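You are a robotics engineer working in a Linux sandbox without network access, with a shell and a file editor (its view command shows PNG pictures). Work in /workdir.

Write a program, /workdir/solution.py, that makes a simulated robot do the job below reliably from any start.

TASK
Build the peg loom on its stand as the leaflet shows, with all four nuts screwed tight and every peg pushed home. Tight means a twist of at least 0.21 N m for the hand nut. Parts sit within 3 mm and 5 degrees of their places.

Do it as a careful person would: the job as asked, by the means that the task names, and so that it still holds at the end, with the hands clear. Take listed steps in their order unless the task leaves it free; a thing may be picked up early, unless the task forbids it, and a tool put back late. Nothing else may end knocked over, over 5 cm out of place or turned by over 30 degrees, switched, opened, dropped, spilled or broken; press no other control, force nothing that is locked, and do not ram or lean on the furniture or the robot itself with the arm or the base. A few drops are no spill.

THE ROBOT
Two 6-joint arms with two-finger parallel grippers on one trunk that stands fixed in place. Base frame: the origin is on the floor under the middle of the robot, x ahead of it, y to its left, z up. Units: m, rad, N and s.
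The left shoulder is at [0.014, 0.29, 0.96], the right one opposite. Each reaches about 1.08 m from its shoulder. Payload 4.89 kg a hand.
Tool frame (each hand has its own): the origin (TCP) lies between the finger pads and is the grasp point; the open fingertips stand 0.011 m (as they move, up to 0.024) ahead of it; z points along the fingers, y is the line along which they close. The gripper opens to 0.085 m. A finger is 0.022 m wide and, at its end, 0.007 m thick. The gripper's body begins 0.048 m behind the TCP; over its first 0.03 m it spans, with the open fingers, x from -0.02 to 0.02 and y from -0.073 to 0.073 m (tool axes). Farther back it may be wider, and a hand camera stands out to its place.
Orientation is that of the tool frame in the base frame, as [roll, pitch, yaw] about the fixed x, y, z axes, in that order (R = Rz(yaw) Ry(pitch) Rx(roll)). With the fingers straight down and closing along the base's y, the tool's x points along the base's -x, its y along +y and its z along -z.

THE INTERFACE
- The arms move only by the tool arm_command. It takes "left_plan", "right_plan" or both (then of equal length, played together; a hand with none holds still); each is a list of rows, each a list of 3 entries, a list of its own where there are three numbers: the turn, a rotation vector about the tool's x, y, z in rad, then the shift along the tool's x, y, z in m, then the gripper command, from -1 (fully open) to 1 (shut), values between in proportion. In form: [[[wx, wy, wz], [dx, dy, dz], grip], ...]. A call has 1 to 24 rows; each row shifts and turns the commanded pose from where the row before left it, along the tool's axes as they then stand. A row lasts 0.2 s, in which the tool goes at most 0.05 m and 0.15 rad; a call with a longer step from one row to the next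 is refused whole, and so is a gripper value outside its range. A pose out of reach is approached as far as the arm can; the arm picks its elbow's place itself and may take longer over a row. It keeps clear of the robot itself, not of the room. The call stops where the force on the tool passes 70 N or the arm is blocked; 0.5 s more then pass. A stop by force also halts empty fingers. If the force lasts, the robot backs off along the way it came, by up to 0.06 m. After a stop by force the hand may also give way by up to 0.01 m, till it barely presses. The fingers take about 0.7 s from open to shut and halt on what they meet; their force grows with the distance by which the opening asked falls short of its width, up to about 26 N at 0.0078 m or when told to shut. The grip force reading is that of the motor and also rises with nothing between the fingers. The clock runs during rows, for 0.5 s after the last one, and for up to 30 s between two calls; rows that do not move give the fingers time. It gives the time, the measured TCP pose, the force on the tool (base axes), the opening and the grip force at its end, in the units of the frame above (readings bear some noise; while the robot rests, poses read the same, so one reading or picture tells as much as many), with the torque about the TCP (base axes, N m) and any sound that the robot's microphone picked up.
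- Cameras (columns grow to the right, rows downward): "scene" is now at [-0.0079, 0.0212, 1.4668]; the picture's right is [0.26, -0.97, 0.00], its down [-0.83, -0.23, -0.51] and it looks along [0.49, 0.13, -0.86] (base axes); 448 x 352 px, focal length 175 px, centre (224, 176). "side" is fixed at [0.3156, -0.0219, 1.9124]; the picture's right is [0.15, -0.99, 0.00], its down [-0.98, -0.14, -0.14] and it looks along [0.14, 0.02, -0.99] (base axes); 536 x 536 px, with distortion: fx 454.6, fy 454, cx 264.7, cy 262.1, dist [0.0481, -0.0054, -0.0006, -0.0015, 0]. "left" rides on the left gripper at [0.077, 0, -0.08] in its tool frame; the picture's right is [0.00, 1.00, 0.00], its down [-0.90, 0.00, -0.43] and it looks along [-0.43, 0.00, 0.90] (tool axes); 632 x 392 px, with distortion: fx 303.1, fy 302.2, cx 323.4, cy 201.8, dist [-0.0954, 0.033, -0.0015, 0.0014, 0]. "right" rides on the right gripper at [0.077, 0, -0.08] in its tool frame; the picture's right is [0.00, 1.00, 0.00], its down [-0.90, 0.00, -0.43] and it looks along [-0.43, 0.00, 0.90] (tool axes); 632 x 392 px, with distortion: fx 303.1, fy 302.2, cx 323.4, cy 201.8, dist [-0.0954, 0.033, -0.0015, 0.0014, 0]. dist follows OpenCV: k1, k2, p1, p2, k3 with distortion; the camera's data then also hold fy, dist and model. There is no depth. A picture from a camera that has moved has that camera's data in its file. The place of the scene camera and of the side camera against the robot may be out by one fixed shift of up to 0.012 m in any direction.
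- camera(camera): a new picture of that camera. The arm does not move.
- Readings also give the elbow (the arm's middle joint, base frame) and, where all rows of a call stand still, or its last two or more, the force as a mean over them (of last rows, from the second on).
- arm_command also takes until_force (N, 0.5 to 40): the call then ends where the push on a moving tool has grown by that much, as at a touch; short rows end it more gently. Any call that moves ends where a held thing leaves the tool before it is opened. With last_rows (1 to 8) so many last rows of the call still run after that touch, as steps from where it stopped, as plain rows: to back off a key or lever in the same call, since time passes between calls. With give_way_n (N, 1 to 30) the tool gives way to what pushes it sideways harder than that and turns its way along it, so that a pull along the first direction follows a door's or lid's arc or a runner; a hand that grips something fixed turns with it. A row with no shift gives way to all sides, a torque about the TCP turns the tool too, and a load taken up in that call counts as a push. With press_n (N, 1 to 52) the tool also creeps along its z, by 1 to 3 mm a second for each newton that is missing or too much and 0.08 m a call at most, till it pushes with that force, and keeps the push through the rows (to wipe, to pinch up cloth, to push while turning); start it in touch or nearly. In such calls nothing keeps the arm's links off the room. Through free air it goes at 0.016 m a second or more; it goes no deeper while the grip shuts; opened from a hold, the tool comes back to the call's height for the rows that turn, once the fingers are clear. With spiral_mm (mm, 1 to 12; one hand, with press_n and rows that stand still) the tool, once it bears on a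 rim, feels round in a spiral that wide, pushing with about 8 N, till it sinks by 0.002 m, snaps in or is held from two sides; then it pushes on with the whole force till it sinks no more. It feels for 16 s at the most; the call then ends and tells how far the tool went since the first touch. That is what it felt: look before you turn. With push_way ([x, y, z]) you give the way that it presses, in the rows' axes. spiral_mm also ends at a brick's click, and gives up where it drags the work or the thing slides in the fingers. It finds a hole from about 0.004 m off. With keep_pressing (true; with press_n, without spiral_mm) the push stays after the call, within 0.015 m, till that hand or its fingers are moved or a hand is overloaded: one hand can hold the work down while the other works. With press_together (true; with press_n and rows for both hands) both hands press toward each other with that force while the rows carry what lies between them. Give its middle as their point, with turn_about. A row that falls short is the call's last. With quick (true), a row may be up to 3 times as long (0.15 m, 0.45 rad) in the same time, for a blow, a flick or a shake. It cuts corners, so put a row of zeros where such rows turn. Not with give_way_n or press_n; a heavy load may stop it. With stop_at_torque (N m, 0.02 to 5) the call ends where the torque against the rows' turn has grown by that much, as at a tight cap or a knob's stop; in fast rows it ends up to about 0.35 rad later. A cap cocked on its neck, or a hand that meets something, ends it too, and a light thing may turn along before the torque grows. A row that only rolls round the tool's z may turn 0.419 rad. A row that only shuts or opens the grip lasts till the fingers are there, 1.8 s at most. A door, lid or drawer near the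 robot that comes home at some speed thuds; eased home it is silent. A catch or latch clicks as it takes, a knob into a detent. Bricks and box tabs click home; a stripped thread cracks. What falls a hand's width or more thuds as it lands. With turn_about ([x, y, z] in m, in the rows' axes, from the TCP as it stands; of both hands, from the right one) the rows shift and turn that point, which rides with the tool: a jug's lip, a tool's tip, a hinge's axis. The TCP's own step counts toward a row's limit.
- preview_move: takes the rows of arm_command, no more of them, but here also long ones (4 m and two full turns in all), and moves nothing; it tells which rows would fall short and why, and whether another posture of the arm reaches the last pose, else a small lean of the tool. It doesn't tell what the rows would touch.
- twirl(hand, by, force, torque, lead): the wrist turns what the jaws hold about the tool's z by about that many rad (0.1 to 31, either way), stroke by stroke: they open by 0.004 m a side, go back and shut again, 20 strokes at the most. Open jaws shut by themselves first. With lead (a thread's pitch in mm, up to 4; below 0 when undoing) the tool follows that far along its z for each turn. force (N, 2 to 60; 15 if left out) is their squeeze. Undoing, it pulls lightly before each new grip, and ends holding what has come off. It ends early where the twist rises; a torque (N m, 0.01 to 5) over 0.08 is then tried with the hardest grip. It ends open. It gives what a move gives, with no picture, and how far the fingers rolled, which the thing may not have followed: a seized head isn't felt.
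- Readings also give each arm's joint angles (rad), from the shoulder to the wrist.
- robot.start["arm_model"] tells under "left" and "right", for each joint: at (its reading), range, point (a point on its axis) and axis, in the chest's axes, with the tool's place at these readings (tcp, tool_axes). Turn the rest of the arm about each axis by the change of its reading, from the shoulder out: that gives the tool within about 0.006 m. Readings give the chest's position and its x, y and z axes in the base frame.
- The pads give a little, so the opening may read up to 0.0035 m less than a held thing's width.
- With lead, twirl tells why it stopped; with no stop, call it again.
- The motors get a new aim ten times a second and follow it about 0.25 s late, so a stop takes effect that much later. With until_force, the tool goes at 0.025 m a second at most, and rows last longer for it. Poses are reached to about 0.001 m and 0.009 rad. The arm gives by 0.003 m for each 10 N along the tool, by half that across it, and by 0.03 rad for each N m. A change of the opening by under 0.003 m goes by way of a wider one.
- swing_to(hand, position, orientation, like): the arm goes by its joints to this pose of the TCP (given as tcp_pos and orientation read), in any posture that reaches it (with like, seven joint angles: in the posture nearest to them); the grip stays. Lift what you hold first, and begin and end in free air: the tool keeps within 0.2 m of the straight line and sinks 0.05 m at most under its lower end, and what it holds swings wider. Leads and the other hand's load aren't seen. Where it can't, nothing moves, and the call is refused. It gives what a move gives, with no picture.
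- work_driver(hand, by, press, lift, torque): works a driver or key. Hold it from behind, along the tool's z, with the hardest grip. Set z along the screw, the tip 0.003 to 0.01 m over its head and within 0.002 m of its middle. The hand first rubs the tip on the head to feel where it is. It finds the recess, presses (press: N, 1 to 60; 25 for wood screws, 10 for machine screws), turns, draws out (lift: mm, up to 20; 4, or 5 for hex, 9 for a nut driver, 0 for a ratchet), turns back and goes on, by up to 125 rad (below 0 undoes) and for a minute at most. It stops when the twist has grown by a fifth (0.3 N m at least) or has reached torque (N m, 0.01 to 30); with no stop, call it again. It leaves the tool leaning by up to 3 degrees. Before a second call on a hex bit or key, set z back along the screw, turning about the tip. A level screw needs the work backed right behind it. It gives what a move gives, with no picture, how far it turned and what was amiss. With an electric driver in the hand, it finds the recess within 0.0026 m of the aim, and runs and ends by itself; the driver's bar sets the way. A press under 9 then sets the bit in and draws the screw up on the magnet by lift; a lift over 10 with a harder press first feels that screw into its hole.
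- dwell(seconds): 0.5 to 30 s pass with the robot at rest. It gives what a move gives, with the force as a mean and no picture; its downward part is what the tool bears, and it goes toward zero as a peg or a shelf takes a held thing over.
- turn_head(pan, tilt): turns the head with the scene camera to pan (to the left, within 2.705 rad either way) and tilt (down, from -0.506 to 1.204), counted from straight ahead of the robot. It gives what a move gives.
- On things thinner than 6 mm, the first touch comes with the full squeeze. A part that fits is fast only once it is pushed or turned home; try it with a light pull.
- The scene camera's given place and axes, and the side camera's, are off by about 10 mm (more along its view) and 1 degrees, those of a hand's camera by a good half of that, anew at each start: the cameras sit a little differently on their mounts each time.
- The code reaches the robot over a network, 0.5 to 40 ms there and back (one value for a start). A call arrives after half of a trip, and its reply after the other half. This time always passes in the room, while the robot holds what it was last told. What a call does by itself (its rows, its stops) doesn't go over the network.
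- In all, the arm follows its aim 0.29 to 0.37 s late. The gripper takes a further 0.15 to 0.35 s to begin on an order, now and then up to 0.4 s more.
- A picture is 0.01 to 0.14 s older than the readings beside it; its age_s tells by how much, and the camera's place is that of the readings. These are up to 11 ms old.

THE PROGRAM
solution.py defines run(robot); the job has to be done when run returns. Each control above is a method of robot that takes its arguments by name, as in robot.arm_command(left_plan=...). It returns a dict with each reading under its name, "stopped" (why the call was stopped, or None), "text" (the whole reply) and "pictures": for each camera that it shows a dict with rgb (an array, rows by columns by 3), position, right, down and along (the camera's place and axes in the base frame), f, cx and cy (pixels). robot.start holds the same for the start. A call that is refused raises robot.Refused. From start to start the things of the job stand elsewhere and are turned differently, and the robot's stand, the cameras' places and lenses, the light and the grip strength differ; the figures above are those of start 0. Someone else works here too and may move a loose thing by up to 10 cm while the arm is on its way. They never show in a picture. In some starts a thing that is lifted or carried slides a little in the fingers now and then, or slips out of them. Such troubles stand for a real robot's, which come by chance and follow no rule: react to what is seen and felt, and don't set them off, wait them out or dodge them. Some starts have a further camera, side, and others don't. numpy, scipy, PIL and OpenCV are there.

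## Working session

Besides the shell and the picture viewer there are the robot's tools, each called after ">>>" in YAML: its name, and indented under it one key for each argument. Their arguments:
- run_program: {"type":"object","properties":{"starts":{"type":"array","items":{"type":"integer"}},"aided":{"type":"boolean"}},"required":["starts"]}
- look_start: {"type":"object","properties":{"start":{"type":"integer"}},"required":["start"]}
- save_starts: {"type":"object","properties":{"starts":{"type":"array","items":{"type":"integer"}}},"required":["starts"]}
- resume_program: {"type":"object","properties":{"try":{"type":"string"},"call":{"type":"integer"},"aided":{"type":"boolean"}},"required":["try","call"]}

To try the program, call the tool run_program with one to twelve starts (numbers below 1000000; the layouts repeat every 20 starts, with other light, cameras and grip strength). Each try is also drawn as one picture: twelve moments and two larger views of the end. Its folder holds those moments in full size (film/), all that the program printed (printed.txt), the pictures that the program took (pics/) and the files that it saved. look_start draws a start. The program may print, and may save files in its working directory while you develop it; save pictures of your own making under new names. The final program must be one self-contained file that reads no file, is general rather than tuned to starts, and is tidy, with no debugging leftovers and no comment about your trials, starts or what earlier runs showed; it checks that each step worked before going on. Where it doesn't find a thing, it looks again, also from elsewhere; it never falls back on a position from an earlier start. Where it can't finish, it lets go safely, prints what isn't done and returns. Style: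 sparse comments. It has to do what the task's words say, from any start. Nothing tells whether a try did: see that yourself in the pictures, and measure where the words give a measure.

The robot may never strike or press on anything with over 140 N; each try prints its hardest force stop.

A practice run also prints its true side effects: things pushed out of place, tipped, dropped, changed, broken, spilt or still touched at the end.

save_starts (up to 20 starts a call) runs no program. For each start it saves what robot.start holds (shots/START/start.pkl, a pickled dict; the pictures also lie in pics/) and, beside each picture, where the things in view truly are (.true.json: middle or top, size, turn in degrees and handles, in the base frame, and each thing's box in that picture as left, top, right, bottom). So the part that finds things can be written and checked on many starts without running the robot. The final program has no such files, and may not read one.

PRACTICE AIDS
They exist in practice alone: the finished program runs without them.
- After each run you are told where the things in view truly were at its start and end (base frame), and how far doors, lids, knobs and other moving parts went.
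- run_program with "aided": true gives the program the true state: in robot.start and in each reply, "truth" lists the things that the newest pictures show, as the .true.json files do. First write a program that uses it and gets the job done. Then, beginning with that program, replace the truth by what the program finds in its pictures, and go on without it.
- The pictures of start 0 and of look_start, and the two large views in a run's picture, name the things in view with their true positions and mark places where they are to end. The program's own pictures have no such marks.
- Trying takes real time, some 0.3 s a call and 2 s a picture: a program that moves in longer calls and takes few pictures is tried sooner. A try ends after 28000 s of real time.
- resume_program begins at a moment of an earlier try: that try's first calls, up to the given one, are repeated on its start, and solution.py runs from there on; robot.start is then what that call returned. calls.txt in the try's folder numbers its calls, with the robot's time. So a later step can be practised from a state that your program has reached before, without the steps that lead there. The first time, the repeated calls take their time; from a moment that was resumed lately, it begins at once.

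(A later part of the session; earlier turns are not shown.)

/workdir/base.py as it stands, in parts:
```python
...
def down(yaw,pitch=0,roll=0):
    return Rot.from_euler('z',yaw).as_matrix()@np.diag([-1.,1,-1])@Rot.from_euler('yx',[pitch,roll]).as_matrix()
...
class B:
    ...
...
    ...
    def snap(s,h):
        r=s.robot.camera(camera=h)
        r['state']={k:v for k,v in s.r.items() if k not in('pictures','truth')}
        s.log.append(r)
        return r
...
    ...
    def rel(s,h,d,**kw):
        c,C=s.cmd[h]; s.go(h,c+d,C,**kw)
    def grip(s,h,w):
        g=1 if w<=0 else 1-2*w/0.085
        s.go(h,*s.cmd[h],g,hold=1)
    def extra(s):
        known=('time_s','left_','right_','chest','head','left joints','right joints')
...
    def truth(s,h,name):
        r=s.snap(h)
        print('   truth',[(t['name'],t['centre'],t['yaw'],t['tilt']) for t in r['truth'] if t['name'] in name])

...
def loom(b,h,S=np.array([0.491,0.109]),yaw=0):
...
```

View /workdir/v/a.png

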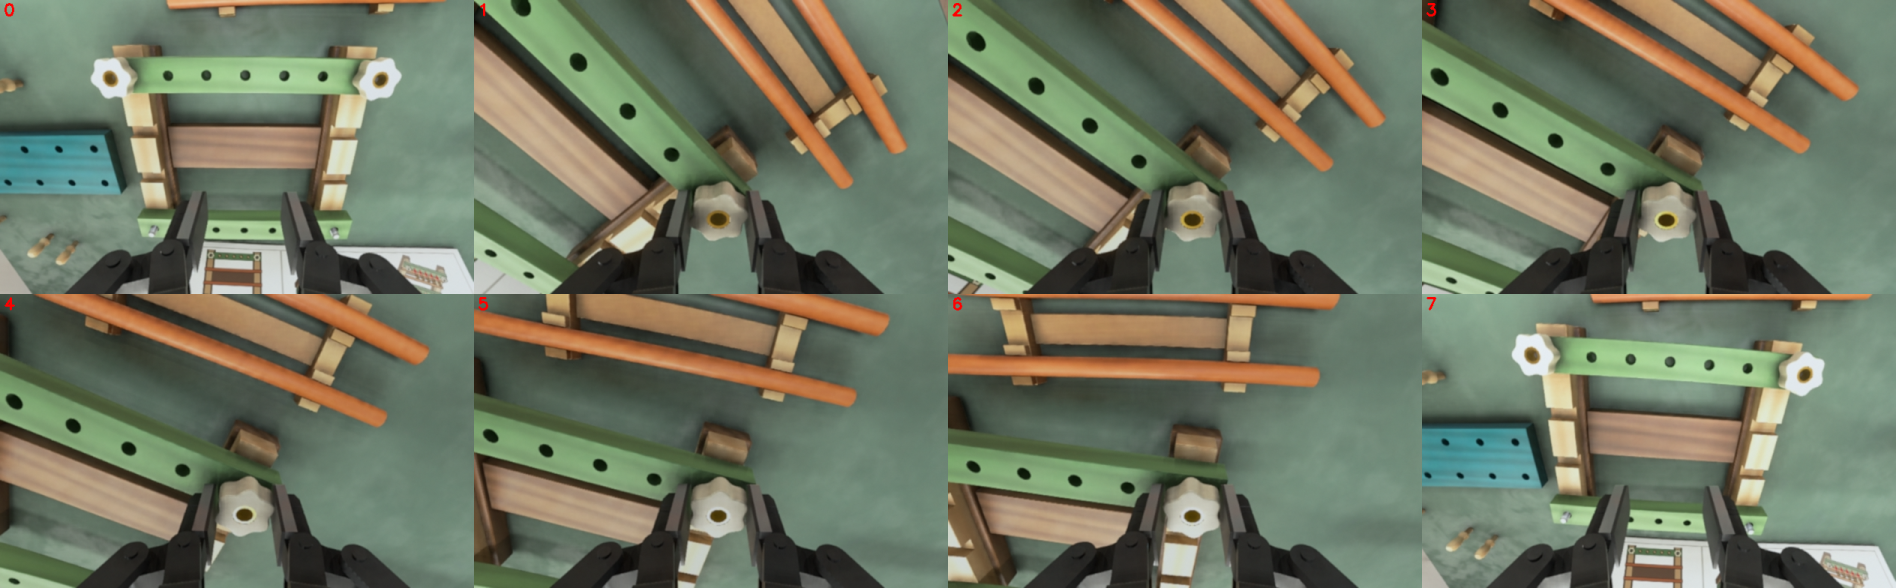

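```bash
cd /workdir; ls; ls runs; cat base.py; cat cal0.py
```

```text
__pycache__
base.py
cal0.py
m0.pkl
meas.py
mont.py
pics
runs
shots
showlog.py
solution.py
start0
v
002_start15
003_start0
004_start0
005_start0
006_start0
007_start0
008_start0
009_start0
010_start0
011_start0
import sys; sys.path.insert(0,'/workdir')
from cal0 import V,holes
import pickle
M=pickle.load(open('/workdir/m0.pkl','rb'))
import numpy as np, cv2, pickle, time, os
from scipy.spatial.transform import Rotation as Rot
np.set_printoptions(precision=4,suppress=True,linewidth=160)
def pose(r,h):
    return np.array(r[h+'_tcp_pos']), Rot.from_euler('xyz',r[h+'_orientation']).as_matrix()
def down(yaw,pitch=0,roll=0):
    return Rot.from_euler('z',yaw).as_matrix()@np.diag([-1.,1,-1])@Rot.from_euler('yx',[pitch,roll]).as_matrix()
def rows(p0,R0,p1,R1,g,step=0.045,ast=0.14):
    rv=Rot.from_matrix(R0.T@R1).as_rotvec()
    n=max(1,int(np.ceil(max(np.linalg.norm(p1-p0)/step,np.linalg.norm(rv)/ast))))
    out=[];R=R0
    for i in range(n):
        out.append([(rv/n).tolist(),(R.T@(p1-p0)/n).tolist(),g])
        R=R@Rot.from_rotvec(rv/n).as_matrix()
    return out
class B:
    def __init__(s,robot):
        s.robot=robot;s.r=robot.start;s.log=[]
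        s.cmd={h:pose(s.r,h) for h in('left','right')}
        s.g={h:(1 if s.r[h+'_grasp_force']>5 else max(-1,1-2*s.r[h+'_width']/0.085)) for h in('left','right')}
    def err(s,h,tag=''):
        p,R=s.cmd[h];q,Q=pose(s.r,h)
        print(tag,h,p,'err',np.round((q-p)*1000,1),np.round(1000*Rot.from_matrix(Q@R.T).as_rotvec(),1),bool(s.r['stopped']),s.r['time_s'],'w',s.r[h+'_width'],s.r[h+'_grasp_force'],'F',s.r[h+'_contact_force'],s.r[h+'_ft_torque'])
    def go(s,h,p,R,g=None,hold=0,step=0.045,quiet=False,**kw):
        if g is not None: s.g[h]=g
        p=np.array(p,float)
        rs=rows(*s.cmd[h],p,R,s.g[h],step)+[[[0,0,0],[0,0,0],s.g[h]]]*hold
        for i in range(0,len(rs),24):
            s.r=s.robot.arm_command(**{h+'_plan':rs[i:i+24]},**kw)
            if s.r['stopped']: break
        s.cmd[h]=(p,R)
        if not quiet: s.err(h)
        if s.r['stopped'] or np.linalg.norm(pose(s.r,h)[0]-p)>0.008 or 'press_n' in kw:
            s.cmd[h]=pose(s.r,h); s.extra()
            if not kw: raise RuntimeError('stop')
    def snap(s,h):
        r=s.robot.camera(camera=h)
        r['state']={k:v for k,v in s.r.items() if k not in('pictures','truth')}
        s.log.append(r)
        return r
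    def fine(s,h,p,R,tol=0.0005,n=4):
        p=np.array(p,float)
        for i in range(n):
            q,Q=pose(s.r,h)
            e=p-q;w=Rot.from_matrix(R@Q.T).as_rotvec()
            if np.linalg.norm(e)<tol and np.linalg.norm(w)<0.006: break
            c,C=s.cmd[h]
            s.go(h,c+0.8*e,Rot.from_rotvec(w*0.4*(np.linalg.norm(w)>0.005)).as_matrix()@C,hold=1,quiet=True)
        q,Q=pose(s.r,h);print('   fine',i,np.round((p-q)*1000,1),np.round(Rot.from_matrix(R@Q.T).as_rotvec()*1000,1))
    def rel(s,h,d,**kw):
        c,C=s.cmd[h]; s.go(h,c+d,C,**kw)
    def grip(s,h,w):
        g=1 if w<=0 else 1-2*w/0.085
        s.go(h,*s.cmd[h],g,hold=1)
    def extra(s):
        known=('time_s','left_','right_','chest','head','left joints','right joints')
        print('   >>',[l for l in s.r['text'].split('\n') if not l.startswith(known)])
    def truth(s,h,name):
        r=s.snap(h)
        print('   truth',[(t['name'],t['centre'],t['yaw'],t['tilt']) for t in r['truth'] if t['name'] in name])

def run(robot):
    b=B(robot)
    try: main(b,robot)
    except RuntimeError as e: print('ABORT',e)
    pickle.dump(b.log,open('log.pkl','wb'))
def nutpose(b,h,c,z=0.758):
    v=V(b.snap(h)['pictures'][h],M[h])
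    res=0.0002
    for it in range(2):
        im=v.ortho(c,[0.022,0.022],res,z).astype(float)
        m=im.min(2); t=0.5*(np.percentile(m,95)+np.percentile(m,30))
        from scipy import ndimage as ndi
        lab,n=ndi.label(ndi.binary_fill_holes(m>0.85*np.percentile(m,90)))
        k=np.argmax(np.bincount(lab.ravel())[1:])+1
        yy,xx=np.nonzero(lab==k);X=(xx-110)*res;Y=-(yy-110)*res
        c=np.array(c[:2])+[X.mean(),Y.mean()]
    zc=(X-X.mean())+1j*(Y-Y.mean())
    ph=np.angle((zc**6/np.abs(zc+1e-9)**4).sum())/6
    print('nut',c,np.degrees(ph),len(X)*res*res)
    return c,ph
def loom(b,h,S=np.array([0.491,0.109]),yaw=0):
    v=V(b.snap(h)['pictures'][h],M[h])
    H=np.array([x[1][:2] for x in holes(v,0.796)])
    mod=np.array([[sx*0.082,k*0.031] for sx in(-1,1) for k in range(-2,3)])
    A=[];Bq=[]
    for q in H:
        d=np.linalg.norm(mod+S-q,axis=1)
        if d.min()<0.008: A.append(mod[d.argmin()]);Bq.append(q)
    A=np.array(A)@[1,1j];Bq=np.array(Bq)@[1,1j]
    r=((Bq-Bq.mean())*np.conj(A-A.mean())).sum();r/=abs(r);t=Bq.mean()-r*A.mean()
    print('loom',t,np.degrees(np.angle(r)),len(A),np.abs(r*A+t-Bq).max())
    return (lambda x,y:np.array([(t+r*(x+1j*y)).real,(t+r*(x+1j*y)).imag])),np.angle(r)
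import numpy as np, cv2, pickle
from scipy.spatial.transform import Rotation as Rot
from scipy.optimize import least_squares
from scipy import ndimage as ndi
np.set_printoptions(precision=4,suppress=True,linewidth=160)
class V:
    def __init__(s,pic,mount=np.zeros(6)):
        s.rgb=pic['rgb'];s.pic=pic
        R=np.array([pic['right'],pic['down'],pic['along']]).T
        u,_,vt=np.linalg.svd(R);s.R0=u@vt;s.p0=np.array(pic['position'])
        s.K=np.array([[pic['f'],0,pic['cx']],[0,pic.get('fy',pic['f']),pic['cy']],[0,0,1]]);s.d=np.array(pic.get('dist',np.zeros(5)),float)
        s.set(mount)
    def set(s,m):
        s.R=s.R0@Rot.from_rotvec(m[3:6]).as_matrix();s.p=s.p0+s.R0@m[:3]
    def proj(s,X):
        X=np.atleast_2d(X);c=(X-s.p)@s.R
        x=c[:,0]/c[:,2];y=c[:,1]/c[:,2];r2=x*x+y*y;k1,k2,p1,p2,k3=s.d
        f=1+r2*(k1+r2*(k2+r2*k3))
        return np.stack([s.K[0,0]*(x*f+2*p1*x*y+p2*(r2+2*x*x))+s.K[0,2],s.K[1,1]*(y*f+p1*(r2+2*y*y)+2*p2*x*y)+s.K[1,2]],1)
    def ray(s,uv):
        n=cv2.undistortPointsIter(np.array(uv,float).reshape(-1,1,2),s.K,s.d,None,None,(3,30,1e-9)).reshape(-1,2)
        return np.c_[n,np.ones(len(n))]@s.R.T
    def plane(s,uv,z):
        d=s.ray(uv);return s.p+d*((z-s.p[2])/d[:,2])[:,None]
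    def ortho(s,c,half,res,z,yaw=0):
        n=[int(round(h/res)) for h in half]
        a,b=np.meshgrid(np.arange(-n[0],n[0]+1)*res,np.arange(-n[1],n[1]+1)*res)
        X=np.stack([c[0]+a*np.cos(yaw)+b*np.sin(yaw),c[1]+a*np.sin(yaw)-b*np.cos(yaw),np.full(a.shape,z)],-1)
        uv=s.proj(X.reshape(-1,3)).reshape(a.shape+(2,)).astype(np.float32)
        return cv2.remap(s.rgb,uv[...,0],uv[...,1],cv2.INTER_CUBIC)
def holes(v,z=0.758):
    g=v.rgb[...,1].astype(np.float32)
    g=cv2.GaussianBlur(g,(0,0),0.7)
    bg=cv2.morphologyEx(g,cv2.MORPH_CLOSE,cv2.getStructuringElement(2,(23,23)))
    m=(g<0.68*bg)
    lab,n=ndi.label(m);out=[]
    for i,sl in enumerate(ndi.find_objects(lab)):
        yy,xx=np.nonzero(lab[sl]==i+1)
        if not 12<len(yy)<500: continue
        uv=np.c_[xx+sl[1].start,yy+sl[0].start]
        X=v.plane(uv,z)[:,:2];c=X.mean(0);ev=np.sqrt(np.linalg.eigvalsh(np.cov(X.T)))*2
        if not(0.003<ev[0] and ev[1]<0.0055 and ev[1]/ev[0]<1.3): continue
        ang=np.linspace(0,2*np.pi,32,endpoint=False);rr=np.linspace(0.002,0.0068,49)
        for it in range(2):
            P=np.stack([c[0]+np.outer(np.cos(ang),rr),c[1]+np.outer(np.sin(ang),rr),np.full((32,49),z)],-1)
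            q=v.proj(P.reshape(-1,3))
            I=ndi.map_coordinates(g,[q[:,1],q[:,0]],order=3,mode='nearest').reshape(32,49)
            D=np.gradient(I,axis=1).clip(0)**3
            r=(D*rr).sum(1)/(D.sum(1)+1e-9)
            A=np.c_[np.cos(ang),np.sin(ang),np.ones(32)]
            s=np.linalg.lstsq(A,r,rcond=None)[0];c=c+s[:2];res=np.std(r-A@s)
        if res<0.00025: out.append((v.proj([*c,z])[0],np.r_[c,z],s[2],res))
    return out
def calib(L,extra=False):
    Vs=[V(list(l['pictures'].values())[0]) for l in L]
    H=[holes(v) for v in Vs]
    pts=[];obs=[]
    for k,h in enumerate(H):
        for uv,X,r,res in h:
            d=[np.linalg.norm(X-p) for p in pts]
            if d and min(d)<0.013: obs.append((k,int(np.argmin(d)),uv,r))
            else: pts.append(X);obs.append((k,len(pts)-1,uv,r))
    cnt=np.bincount([o[1] for o in obs]);keep=np.nonzero(cnt>=4)[0];mp={j:i for i,j in enumerate(keep)}
    obs=[(k,mp[j],uv,r) for k,j,uv,r in obs if j in mp];pts=np.array(pts)[keep]
    K=np.array([o[0] for o in obs]);J=np.array([o[1] for o in obs]);U=np.array([o[2] for o in obs]);RR=np.array([o[3] for o in obs])
    def f(x):
        P=x[9:].reshape(-1,3);o=np.zeros_like(U)
        for k,v in enumerate(Vs):
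            v.set(x[:6])
            if (K==k).any():
                q=v.proj(P[J[K==k]])
                o[K==k]=(q-v.K[:2,2])*(1+x[6])+v.K[:2,2]+x[7:9]-U[K==k]
        return np.r_[o.ravel(),x[6:9]*([0,0,0] if extra else [1e5,1e3,1e3])]
    s=least_squares(f,np.r_[np.zeros(9),pts.ravel()],loss='soft_l1',f_scale=0.3,x_scale='jac')
    o=f(s.x)[:-3].reshape(-1,2)
    print('mount',s.x[:9]*1000,'rms',o.std(),len(o))
    for k in range(len(Vs)):
        if (K==k).any(): print(k,(K==k).sum(),o[K==k].mean(0),o[K==k].std(0))
    P=s.x[9:].reshape(-1,3)
    for j in np.lexsort((P[:,0],np.round(P[:,1]/0.04))): print(P[j],(J==j).sum(),np.median(RR[J==j]).round(5))
    return s.x[:6],Vs
if __name__=='__main__':
    L=pickle.load(open('runs/004_start0/log.pkl','rb'))
    M={}
    for h in('left','right'):
        M[h],_=calib([l for l in L[7:] if h in l['pictures']])
    pickle.dump(M,open('m0.pkl','wb'))
```

```bash
cd /workdir; cat mont.py showlog.py meas.py; cat solution.py | tail -80; ls shots/0 shots/0/pics; cat shots/0/pics/000_scene.json
```

```text
import sys,cv2,numpy as np
def mont(files,out,cols,scale=1.0,label=True):
    ims=[]
    for f in files:
        im=cv2.imread(f) if isinstance(f,str) else f
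        if im is None: continue
        if scale!=1: im=cv2.resize(im,None,fx=scale,fy=scale,interpolation=cv2.INTER_CUBIC if scale>1 else cv2.INTER_AREA)
        if label and isinstance(f,str): cv2.putText(im,f[-32:],(3,12),0,0.4,(0,255,255),1)
        ims.append(im)
    h=max(i.shape[0] for i in ims);w=max(i.shape[1] for i in ims)
    rows=(len(ims)+cols-1)//cols
    M=np.zeros((rows*h,cols*w,3),np.uint8)
    for k,i in enumerate(ims):
        M[k//cols*h:k//cols*h+i.shape[0],k%cols*w:k%cols*w+i.shape[1]]=i
    cv2.imwrite(out,M)
if __name__=='__main__':
    mont(sys.argv[4:],sys.argv[1],int(sys.argv[2]),float(sys.argv[3]))
import cv2,sys,pickle
from mont import mont
L=pickle.load(open(sys.argv[1]+'/log.pkl','rb'))
idx=eval(sys.argv[2]) if len(sys.argv)>2 else range(len(L))
ims=[]
for i in idx:
    im=list(L[i]['pictures'].values())[0]['rgb'][:,:,::-1].copy();cv2.putText(im,str(i),(5,20),0,0.7,(0,0,255),2);ims.append(im)
mont(ims,'v/a.png',int(sys.argv[3]) if len(sys.argv)>3 else 4,float(sys.argv[4]) if len(sys.argv)>4 else 0.75)
from cal0 import *
M=pickle.load(open('m0.pkl','rb'))
L=pickle.load(open('runs/004_start0/log.pkl','rb'))[7:]
VL=[V(l['pictures']['left'],M['left']) for l in L if 'left' in l['pictures']]
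VR=[V(l['pictures']['right'],M['right']) for l in L if 'right' in l['pictures']]
L=pickle.load(open('runs/003_start0/log.pkl','rb'))
WL=[V(l['pictures']['left'],M['left']) for l in L if 'left' in l['pictures']]
WR=[V(l['pictures']['right'],M['right']) for l in L if 'right' in l['pictures']]
def grid(im,res,step=0.01):
    im=im[:,:,::-1].copy();h,w=im.shape[:2];o=im.copy()
    k=step/res
    for i in range(-40,41):
        x=int(round((w-1)/2+i*k));y=int(round((h-1)/2+i*k))
        col=(0,0,255) if i==0 else (255,0,0) if i%5==0 else (255,255,0)
        cv2.line(o,(x,0),(x,h),col,1);cv2.line(o,(0,y),(w,y),col,1)
    return cv2.addWeighted(im,0.65,o,0.35,0)
def vert(v,c,half,res):
    d=np.array(c[:2])-v.p[:2];d/=np.linalg.norm(d);t=np.array([d[1],-d[0]])
    n=[int(round(h/res)) for h in half]
    a,b=np.meshgrid(np.arange(-n[0],n[0]+1)*res,np.arange(-n[1],n[1]+1)*res)
    X=np.stack([c[0]+a*t[0],c[1]+a*t[1],c[2]-b],-1)
    uv=v.proj(X.reshape(-1,3)).reshape(a.shape+(2,)).astype(np.float32)
    return cv2.remap(v.rgb,uv[...,0],uv[...,1],cv2.INTER_CUBIC)
if __name__=='__main__':
    a=grid(VL[10].ortho([0.492,0.11],[0.13,0.12],0.0003,0.758,-np.pi/2),0.0003)
    b=grid(VL[10].ortho([0.492,0.11],[0.13,0.12],0.0003,0.805,-np.pi/2),0.0003)
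    c=grid(WL[9].ortho([0.50375,0.28445],[0.115,0.025],0.00015,0.758,np.arctan2(0.2673-0.3016,0.584-0.4235)),0.00015)
    im=np.zeros((a.shape[0]+c.shape[0],a.shape[1]*2,3),np.uint8)
    im[:a.shape[0]]=np.hstack([a,b]);im[a.shape[0]:,:c.shape[1]]=c
    cv2.imwrite('v/a.png',im)
    from mont import mont
    ims=[grid(WR[2].ortho([0.3,-0.1271],[0.025,0.03],0.0001,0.758),0.0001,0.005),grid(vert(VR[12],[0.4198,-0.0825,0.76],[0.025,0.03],0.0001),0.0001,0.005),
     grid(vert(VR[11],[0.641,-0.195,0.76],[0.015,0.03],0.0001),0.0001,0.005),grid(vert(WL[2],[0.641,-0.195,0.76],[0.015,0.03],0.0001),0.0001,0.005),grid(vert(WL[3],[0.574,0.21,0.78],[0.015,0.03],0.0001),0.0001,0.005),grid(vert(WL[2],[0.574,0.01,0.78],[0.015,0.03],0.0001),0.0001,0.005)]
    im=np.hstack(ims)
    r=grid(WL[7].ortho([0.323,0.1635],[0.13,0.045],0.0002,0.758,np.radians(-89)),0.0002)
    out=np.zeros((im.shape[0]+r.shape[0],im.shape[1],3),np.uint8);out[:im.shape[0]]=im;out[im.shape[0]:,:r.shape[1]]=r
    cv2.imwrite('v/b.png',out)
            if s.r['stopped']: break
        s.cmd[h]=(p,R)
        if not quiet: s.err(h)
        if s.r['stopped'] or np.linalg.norm(pose(s.r,h)[0]-p)>0.008 or 'press_n' in kw:
            s.cmd[h]=pose(s.r,h); s.extra()
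            if not kw: raise RuntimeError('stop')
    def snap(s,h):
        r=s.robot.camera(camera=h)
        r['state']={k:v for k,v in s.r.items() if k not in('pictures','truth')}
        s.log.append(r)
        return r
    def fine(s,h,p,R,tol=0.0005,n=4):
        p=np.array(p,float)
        for i in range(n):
            q,Q=pose(s.r,h)
            e=p-q;w=Rot.from_matrix(R@Q.T).as_rotvec()
            if np.linalg.norm(e)<tol and np.linalg.norm(w)<0.006: break
            c,C=s.cmd[h]
            s.go(h,c+0.8*e,Rot.from_rotvec(w*0.4*(np.linalg.norm(w)>0.005)).as_matrix()@C,hold=1,quiet=True)
        q,Q=pose(s.r,h);print('   fine',i,np.round((p-q)*1000,1),np.round(Rot.from_matrix(R@Q.T).as_rotvec()*1000,1))
    def rel(s,h,d,**kw):
        c,C=s.cmd[h]; s.go(h,c+d,C,**kw)
    def grip(s,h,w):
        g=1 if w<=0 else 1-2*w/0.085
        s.go(h,*s.cmd[h],g,hold=1)
    def extra(s):
        known=('time_s','left_','right_','chest','head','left joints','right joints')
        print('   >>',[l for l in s.r['text'].split('\n') if not l.startswith(known)])
    def truth(s,h,name):
        r=s.snap(h)
        print('   truth',[(t['name'],t['centre'],t['yaw'],t['tilt']) for t in r['truth'] if t['name'] in name])

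def run(robot):
    b=B(robot)
    try: main(b,robot)
    except RuntimeError as e: print('ABORT',e)
    pickle.dump(b.log,open('log.pkl','wb'))
def nutpose(b,h,c,z=0.758):
    v=V(b.snap(h)['pictures'][h],M[h])
    res=0.0002
    for it in range(2):
        im=v.ortho(c,[0.022,0.022],res,z).astype(float)
        m=im.min(2); t=0.5*(np.percentile(m,95)+np.percentile(m,30))
        from scipy import ndimage as ndi
        lab,n=ndi.label(ndi.binary_fill_holes(m>0.85*np.percentile(m,90)))
        k=np.argmax(np.bincount(lab.ravel())[1:])+1
        yy,xx=np.nonzero(lab==k);X=(xx-110)*res;Y=-(yy-110)*res
        c=np.array(c[:2])+[X.mean(),Y.mean()]
    zc=(X-X.mean())+1j*(Y-Y.mean())
    ph=np.angle((zc**6/np.abs(zc+1e-9)**4).sum())/6
    print('nut',c,np.degrees(ph),len(X)*res*res)
    return c,ph
def loom(b,h,S=np.array([0.491,0.109]),yaw=0):
    v=V(b.snap(h)['pictures'][h],M[h])
    H=np.array([x[1][:2] for x in holes(v,0.796)])
    mod=np.array([[sx*0.082,k*0.031] for sx in(-1,1) for k in range(-2,3)])
    A=[];Bq=[]
    for q in H:
        d=np.linalg.norm(mod+S-q,axis=1)
        if d.min()<0.008: A.append(mod[d.argmin()]);Bq.append(q)
    A=np.array(A)@[1,1j];Bq=np.array(Bq)@[1,1j]
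    r=((Bq-Bq.mean())*np.conj(A-A.mean())).sum();r/=abs(r);t=Bq.mean()-r*A.mean()
    print('loom',t,np.degrees(np.angle(r)),len(A),np.abs(r*A+t-Bq).max())
    return (lambda x,y:np.array([(t+r*(x+1j*y)).real,(t+r*(x+1j*y)).imag])),np.angle(r)
def main(b,robot):
    h='right'
    import builtins
    err=B.err; B.err=lambda *a,**k:None
    L,ly=loom(b,h,np.array([0.4885,0.1078]))
    stud=L(-0.082,0.1)
    b.go(h,[*stud,0.85],down(1.0),g=-0.1,hold=1); b.go(h,[*stud,0.8222],down(1.0),hold=1); b.fine(h,[*stud,0.8222],down(1.0))
    b.grip(h,0)
    for i in range(26):
        b.r=robot.arm_command(**{h+'_plan':[[[0,0,0.04],[0,0,0],1]]+[[[0,0,0],[0,0,0],1]]*2}); 
        print(i,b.r[h+'_ft_torque'],b.r[h+'_orientation'][2],b.r[h+'_mean force'],b.r['stopped'],[l for l in b.r['text'].split('\n') if 'sound' in l or 'hear' in l])
        if i%4==3:
            v=V(b.snap(h)['pictures'][h],M[h]); H=sorted([x[1] for x in holes(v,0.796)],key=lambda p:p[1]); print(np.array(H)[:,:2].ravel())
    b.cmd[h]=pose(b.r,h)
    b.grip(h,0.045)
    b.rel(h,[0,0,0.06]); b.go(h,[0.47,0.11,0.90],down(0),g=0,hold=2); L,ly=loom(b,h,np.array([0.4885,0.1078]))
shots/0:
pics
start.pkl

shots/0/pics:
000_left.json
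000_left.png
000_left.true.json
000_right.json
000_right.png
000_right.true.json
000_scene.json
000_scene.png
000_scene.true.json
000_side.json
000_side.png
000_side.true.json
{"position": [-0.0079, 0.0212, 1.4668], "right": [0.262, -0.9651, 0.0], "down": [-0.8318, -0.2258, -0.5071], "along": [0.4894, 0.1329, -0.8619], "f": 175.3, "cx": 224.0, "cy": 176.0, "age_s": 0.02}
```

View /workdir/start0/pics/000_side.png

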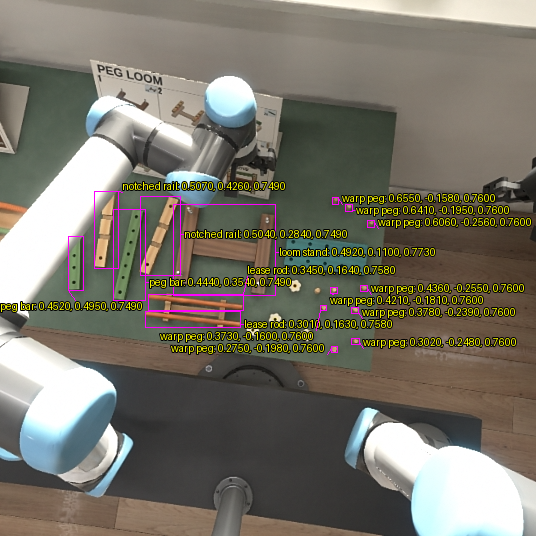

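```bash
cd /workdir; python3 - <<'E'
import pickle,json
s=pickle.load(open('shots/0/start.pkl','rb'))
for k,v in s.items():
    if k=='pictures': print({c:{kk:(vv if kk!='rgb' else vv.shape) for kk,vv in p.items()} for c,p in v.items()})
    else: print(k,':',v)
print(open('shots/0/pics/000_scene.true.json').read()[:3000])
E
python3 mont.py v/a.png 4 1.0 shots/{0,2,4,6,7,9,15,17,18,12,13,14}/pics/000_scene.png
```

```text
stopped : None
text : time_s: 0.0
left_tcp_pos: [0.6312, 0.0738, 0.9967]
left_orientation: [3.141, 0.0, 3.141]
left_contact_force: [-0.1, 0.4, 0.3]
left_ft_torque: [0.0, 0.0, -0.01]
left_width: 0.0852
left_grasp_force: 0.0
left_joint angles: [0.344, 0.431, 0.0, 1.417, 1.848, 1.571, 0.344]
left_elbow: [0.2265, 0.354, 1.346]
right_tcp_pos: [0.5963, -0.4503, 1.0828]
right_orientation: [-3.142, 0.0, -3.141]
right_contact_force: [0.3, 0.6, 0.4]
right_ft_torque: [0.01, 0.0, 0.0]
right_width: 0.085
right_grasp_force: 0.0
right_joint angles: [-0.309, 0.075, 0.0, 1.646, 1.723, 1.571, -0.309]
right_elbow: [0.0917, -0.4205, 1.3858]
chest position: [-0.0001, -0.0, 0.9601]
chest axes: [[1.0, 0.0004, 0.0], [-0.0004, 1.0, 0.0], [0.0, 0.0, 1.0]]
head pan, tilt: [0.265, 1.038]
time_s : 0.0
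left_tcp_pos : [0.6312, 0.0738, 0.9967]
left_orientation : [3.141, 0.0, 3.141]
left_contact_force : [-0.1, 0.4, 0.3]
left_ft_torque : [0.0, 0.0, -0.01]
left_width : 0.0852
left_grasp_force : 0.0
left_joint angles : [0.344, 0.431, 0.0, 1.417, 1.848, 1.571, 0.344]
left_elbow : [0.2265, 0.354, 1.346]
right_tcp_pos : [0.5963, -0.4503, 1.0828]
right_orientation : [-3.142, 0.0, -3.141]
right_contact_force : [0.3, 0.6, 0.4]
right_ft_torque : [0.01, 0.0, 0.0]
right_width : 0.085
right_grasp_force : 0.0
right_joint angles : [-0.309, 0.075, 0.0, 1.646, 1.723, 1.571, -0.309]
right_elbow : [0.0917, -0.4205, 1.3858]
chest position : [-0.0001, -0.0, 0.9601]
chest axes : [[1.0, 0.0004, 0.0], [-0.0004, 1.0, 0.0], [0.0, 0.0, 1.0]]
head pan, tilt : [0.265, 1.038]
{'scene': {'position': array([-0.0079,  0.0212,  1.4668]), 'right': array([ 0.262 , -0.9651,  0.    ]), 'down': array([-0.8318, -0.2258, -0.5071]), 'along': array([ 0.4894,  0.1329, -0.8619]), 'f': 175.3, 'cx': 224.0, 'cy': 176.0, 'age_s': 0.02, 'rgb': (352, 448, 3)}, 'right': {'position': array([ 0.5198, -0.4509,  1.1628]), 'right': array([-3.e-04,  1.e+00,  1.e-03]), 'down': array([ 9.031e-01, -1.000e-04,  4.296e-01]), 'along': array([ 0.4296,  0.001 , -0.9031]), 'f': 303.1, 'cx': 323.4, 'cy': 201.8, 'fy': 302.2, 'dist': array([-0.0954,  0.033 , -0.0015,  0.0014,  0.    ]), 'model': 'radial', 'age_s': 0.038, 'rgb': (392, 632, 3)}, 'left': {'position': array([0.5538, 0.0736, 1.077 ]), 'right': array([-7.e-04,  1.e+00,  1.e-04]), 'down': array([9.033e-01, 6.000e-04, 4.291e-01]), 'along': array([ 4.291e-01,  4.000e-04, -9.033e-01]), 'f': 303.1, 'cx': 323.4, 'cy': 201.8, 'fy': 302.2, 'dist': array([-0.0954,  0.033 , -0.0015,  0.0014,  0.    ]), 'model': 'radial', 'age_s': 0.046, 'rgb': (392, 632, 3)}, 'side': {'position': array([ 0.3156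, -0.0219,  1.9124]), 'right': array([ 0.146 , -0.9893,  0.    ]), 'down': array([-0.9796, -0.1446, -0.1399]), 'along': array([ 0.1384,  0.0204, -0.9902]), 'f': 454.6, 'cx': 264.7, 'cy': 262.1, 'fy': 454.0, 'dist': array([ 0.0481, -0.0054, -0.0006, -0.0015,  0.    ]), 'model': 'radial', 'age_s': 0.072, 'rgb': (536, 536, 3)}}
arm_model : {'left': {'at': [0.34331, 0.4304, 0.0, 1.41791, 1.84865, 1.57045, 0.34366], 'range': [[-2.96706, 2.96706], [-1.65806, 1.95477], [0.0, 0.0], [0.03491, 2.86234], [-1.15192, 4.76475], [-2.96706, 2.96706], [-3.05433, 3.05433]], 'point': [[0.06, 0.42, 0.0], [0.0135, 0.2901, 0.0], [0.0135, 0.2901, 0.0], [0.2246, 0.3537, 0.3862], [0.5796, 0.2268, 0.2788], [0.5369, 0.1072, 0.2788], [0.6311, 0.0735, 0.1789]], 'axis': [[0.0, 0.0, -1.0], [0.3366, 0.9416, 0.0], [0.0, 0.0, 0.0], [0.3366, 0.9416, 0.0], [-0.3366, -0.9416, 0.0], [0.9416, -0.3366, 0.0003], [-0.0002, 0.0003, 1.0]], 'slides': [False, False, False, False, False, False, False], 'tcp': [0.6311, 0.0735, 0.0368], 'tool_axes': [[-1.0, -0.0004, -0.0002], [-0.0004, 1.0, -0.0003], [0.0002, -0.0003, -1.0]]}, 'right': {'at': [-0.30962, 0.07592, 0.0, 1.64585, 1.72229, 1.5701, -0.30892], 'range': [[-2.96706, 2.96706], [-1.65806, 1.95477], [0.0, 0.0], [0.03491, 2.86234], [-1.15192, 4.76475], [-2.96706, 2.96706], [-3.05433, 3.05433]], 'point': [[0.06, -0.42, 0.0], [0.102, -0.2886, 0.0], [0.102, -0.2886, 0.0], [0.0928, -0.4232, 0.4238], [0.4619, -0.5412, 0.3649], [0.5006, -0.4203, 0.3649], [0.5959, -0.4507, 0.2649]], 'axis': [[0.0, 0.0, 1.0], [0.3047, 0.9525, 0.0], [0.0, 0.0, 0.0], [0.3047, 0.9525, 0.0], [-0.3047, -0.9525, 0.0], [-0.9525, 0.3047, -0.0006], [0.0007, 0.0005, -1.0]], 'slides': [False, False, False, False, False, False, False], 'tcp': [0.5961, -0.4506, 0.1229], 'tool_axes': [[-1.0, 0.0007, -0.0007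], [0.0007, 1.0, 0.0005], [0.0007, 0.0005, -1.0]]}}
{"time_s": 0.0, "things": [{"name": "loom stand", "centre": [0.492, 0.11, 0.773], "size": [0.236, 0.21, 0.065], "yaw": -90.0, "tilt": 0, "foot_top_z": [0.74, 0.805], "box": [204, 138, 261, 186]}, {"name": "notched rail", "centre": [0.504, 0.284, 0.749], "size": [0.21, 0.026, 0.018], "yaw": 168.0, "tilt": 0, "foot_top_z": [0.74, 0.758], "box": [188, 137, 213, 170]}, {"name": "peg bar", "centre": [0.444, 0.354, 0.749], "size": [0.236, 0.028, 0.018], "yaw": -2.0, "tilt": 0, "foot_top_z": [0.74, 0.758], "box": [171, 140, 196, 180]}, {"name": "lease rod", "centre": [0.301, 0.163, 0.758], "size": [0.24, 0.012, 0.012], "yaw": -89.0, "tilt": 0, "foot_top_z": [0.752, 0.764], "box": [186, 185, 238, 199]}, {"name": "warp peg", "centre": [0.302, -0.248, 0.76], "size": [0.013, 0.013, 0.039], "yaw": -75.0, "tilt": 0, "foot_top_z": [0.74, 0.779]}, {"name": "warp peg", "centre": [0.655, -0.158, 0.76], "size": [0.013, 0.013, 0.039], "yaw": -60.0, "tilt": 0, "foot_top_z": [0.74, 0.779]}, {"name": "warp peg", "centre": [0.378, -0.239, 0.76], "size": [0.013, 0.013, 0.039], "yaw": -24.0, "tilt": 0, "foot_top_z": [0.74, 0.779]}, {"name": "warp peg", "centre": [0.275, -0.198, 0.76], "size": [0.013, 0.013, 0.039], "yaw": -45.0, "tilt": 0, "foot_top_z": [0.74, 0.779]}, {"name": "warp peg", "centre": [0.421, -0.181, 0.76], "size": [0.013, 0.013, 0.039], "yaw": 166.0, "tilt": 0, "foot_top_z": [0.74, 0.779]}, {"name": "notched rail", "centre": [0.507, 0.426, 0.749], "size": [0.21, 0.026, 0.018], "yaw": 2.0, "tilt": 0, "foot_top_z": [0.74, 0.758], "box": [166, 131, 185, 164]}, {"name": "peg bar", "centre": [0.452, 0.495, 0.749], "size": [0.236, 0.028, 0.018], "yaw": 10.0, "tilt": 0, "foot_top_z": [0.74, 0.758], "box": [149, 134, 168, 172]}, {"name":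 "lease rod", "centre": [0.345, 0.164, 0.758], "size": [0.24, 0.012, 0.012], "yaw": -89.0, "tilt": 0, "foot_top_z": [0.752, 0.764], "box": [189, 177, 240, 191]}, {"name": "warp peg", "centre": [0.641, -0.195, 0.76], "size": [0.013, 0.013, 0.039], "yaw": 171.0, "tilt": 0, "foot_top_z": [0.74, 0.779]}, {"name": "warp peg", "centre": [0.606, -0.256, 0.76], "size": [0.013, 0.013, 0.039], "yaw": -65.0, "tilt": 0, "foot_top_z": [0.74, 0.779]}, {"name": "warp peg", "centre": [0.436, -0.255, 0.76], "size": [0.013, 0.013, 0.039], "yaw": -75.0, "tilt": 0, "foot_top_z": [0.74, 0.779]}, {"name": "warp peg", "centre": [0.373, -0.16, 0.76], "size": [0.013, 0.013, 0.039], "yaw": 7.0, "tilt": 0, "foot_top_z": [0.74, 0.779]}]}
```

View /workdir/v/a.png

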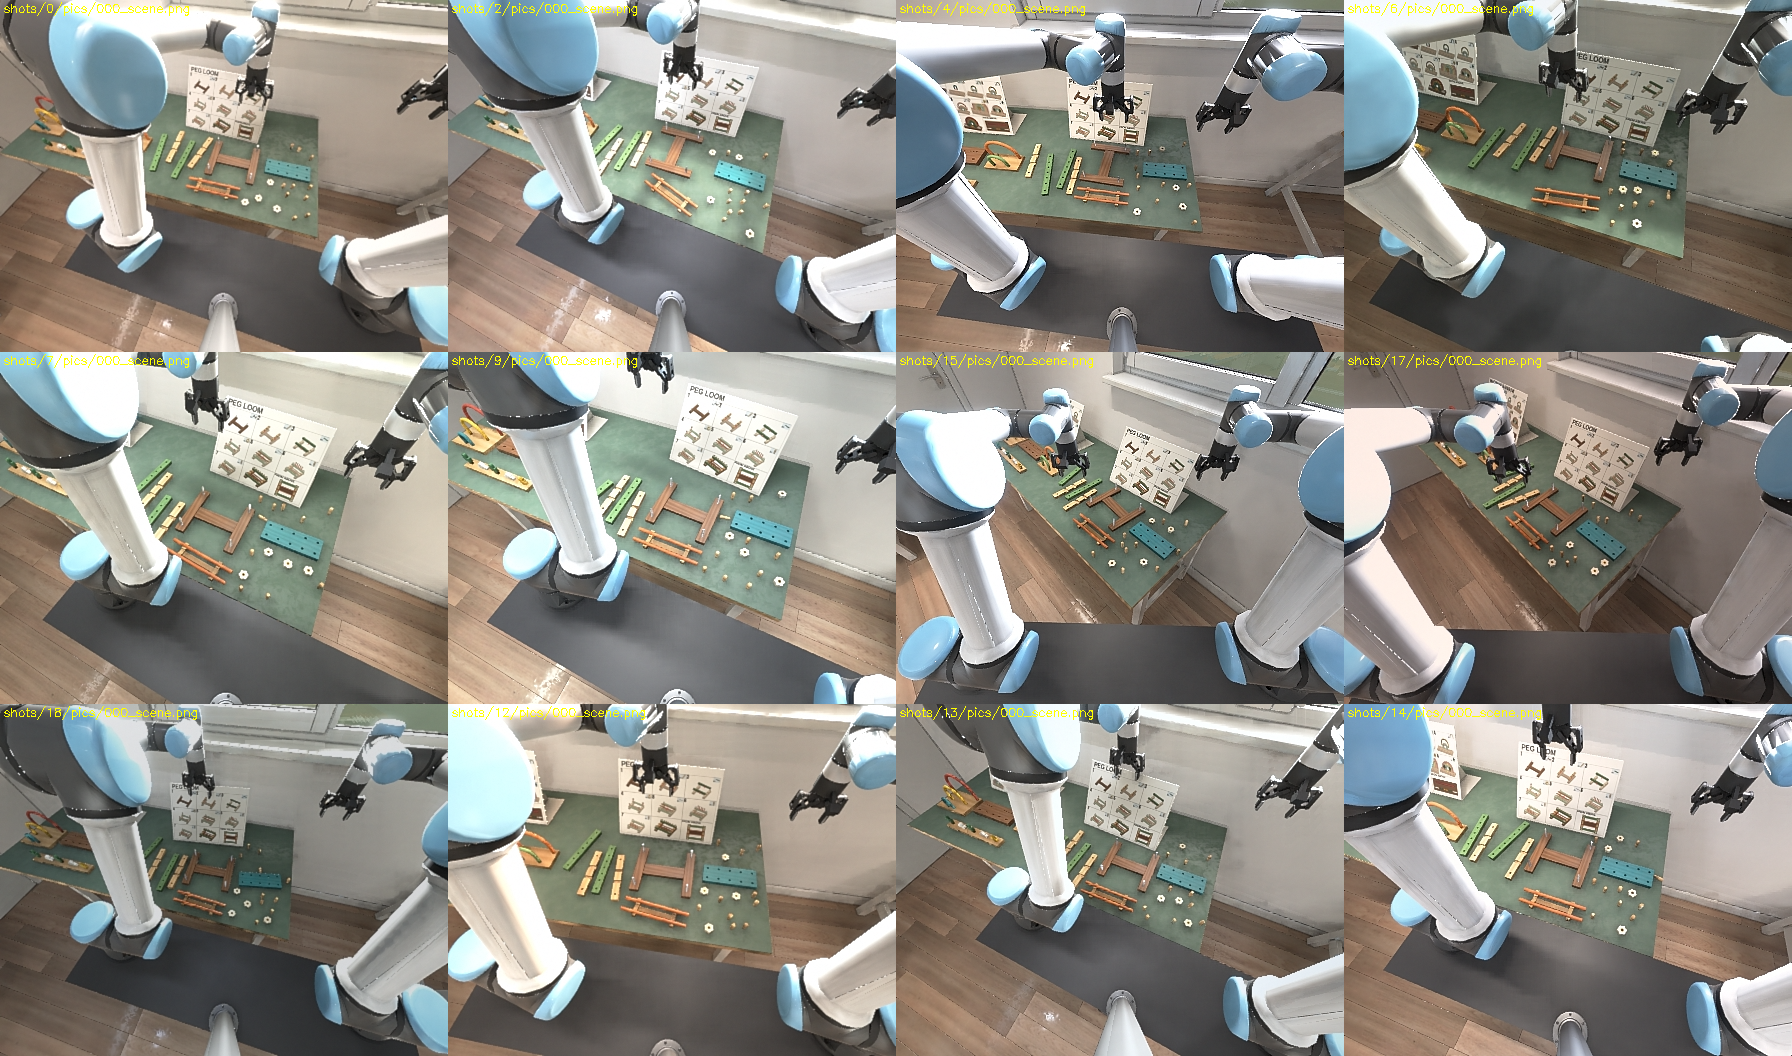

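```bash
cd /workdir; tail -5 runs/010_start0/calls.txt; cat base.py > solution.py; cat >> solution.py <<'E'
def main(b,robot):
    h='right'
    print(b.r['left_tcp_pos'],b.r['right_tcp_pos'])
    L,ly=loom(b,h,np.array([0.4885,0.1078]))
    b.go(h,[0.45,-0.25,0.95],down(0),g=0,hold=1)
    h='left'
    for k,(rod,sx) in enumerate((((0.345,0.164),0.026),((0.301,0.163),-0.026))):
        R=down(np.radians(91))
        b.go(h,[*rod,0.93],R,g=1-2*0.03/0.085,hold=2)
        b.snap(h)
        b.go(h,[*rod,0.80],R,hold=1); b.fine(h,[*rod,0.80],R)
        b.snap(h)
        b.rel(h,[0,0,-0.028],until_force=6)
        b.grip(h,0)
        b.rel(h,[0,0,0.09],hold=1)
        b.snap(h)
        R=down(np.pi/2+ly)
        b.go(h,[*L(sx,0),0.86],R,hold=1)
        b.go(h,[*L(sx,0),0.805],R,hold=1); b.fine(h,[*L(sx,0),0.805],R)
        b.snap(h)
        for i in range(10):
            b.rel(h,[0,0,-0.002],hold=2)
            if abs(b.r[h+'_contact_force'][2])>15: break
        b.grip(h,0.03)
        b.rel(h,[0,0,0.1],hold=1)
        b.truth(h,['lease rod','loom stand'])
    b.go(h,[0.4,0.5,0.95],down(0),hold=1)
    h='right'
    for k,(peg,hole) in enumerate((((0.373,-0.16),(0.082,0)),((0.421,-0.181),(0.082,0.031)))):
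        R=down(np.radians(90))
        b.go(h,[*peg,0.90],R,g=1-2*0.03/0.085,hold=2)
        b.snap(h)
        b.go(h,[*peg,0.815],R,hold=1); b.fine(h,[*peg,0.815],R)
        b.snap(h)
        b.rel(h,[0,0,-0.036],until_force=6)
        b.grip(h,0)
        b.snap(h)
        b.rel(h,[0,0,0.10],hold=1)
        b.snap(h)
        R=down(np.pi/2+ly)
        b.go(h,[*L(*hole),0.88],R,hold=1)
        b.go(h,[*L(*hole),0.84],R,hold=1); b.fine(h,[*L(*hole),0.84],R)
        b.snap(h)
        for i in range(16):
            b.rel(h,[0,0,-0.002],hold=2)
            if b.r['text'].count('click'): b.extra()
            if abs(b.r[h+'_contact_force'][2])>25: break
        b.snap(h)
        b.grip(h,0.03)
        b.rel(h,[0,0,0.08],hold=1)
        b.truth(h,['warp peg','loom stand'])
E
```

```text
208 454.8 s arm_command
209 456.3 s arm_command
210 457.4 s arm_command
211 462.2 s arm_command
212 462.2 s camera
```

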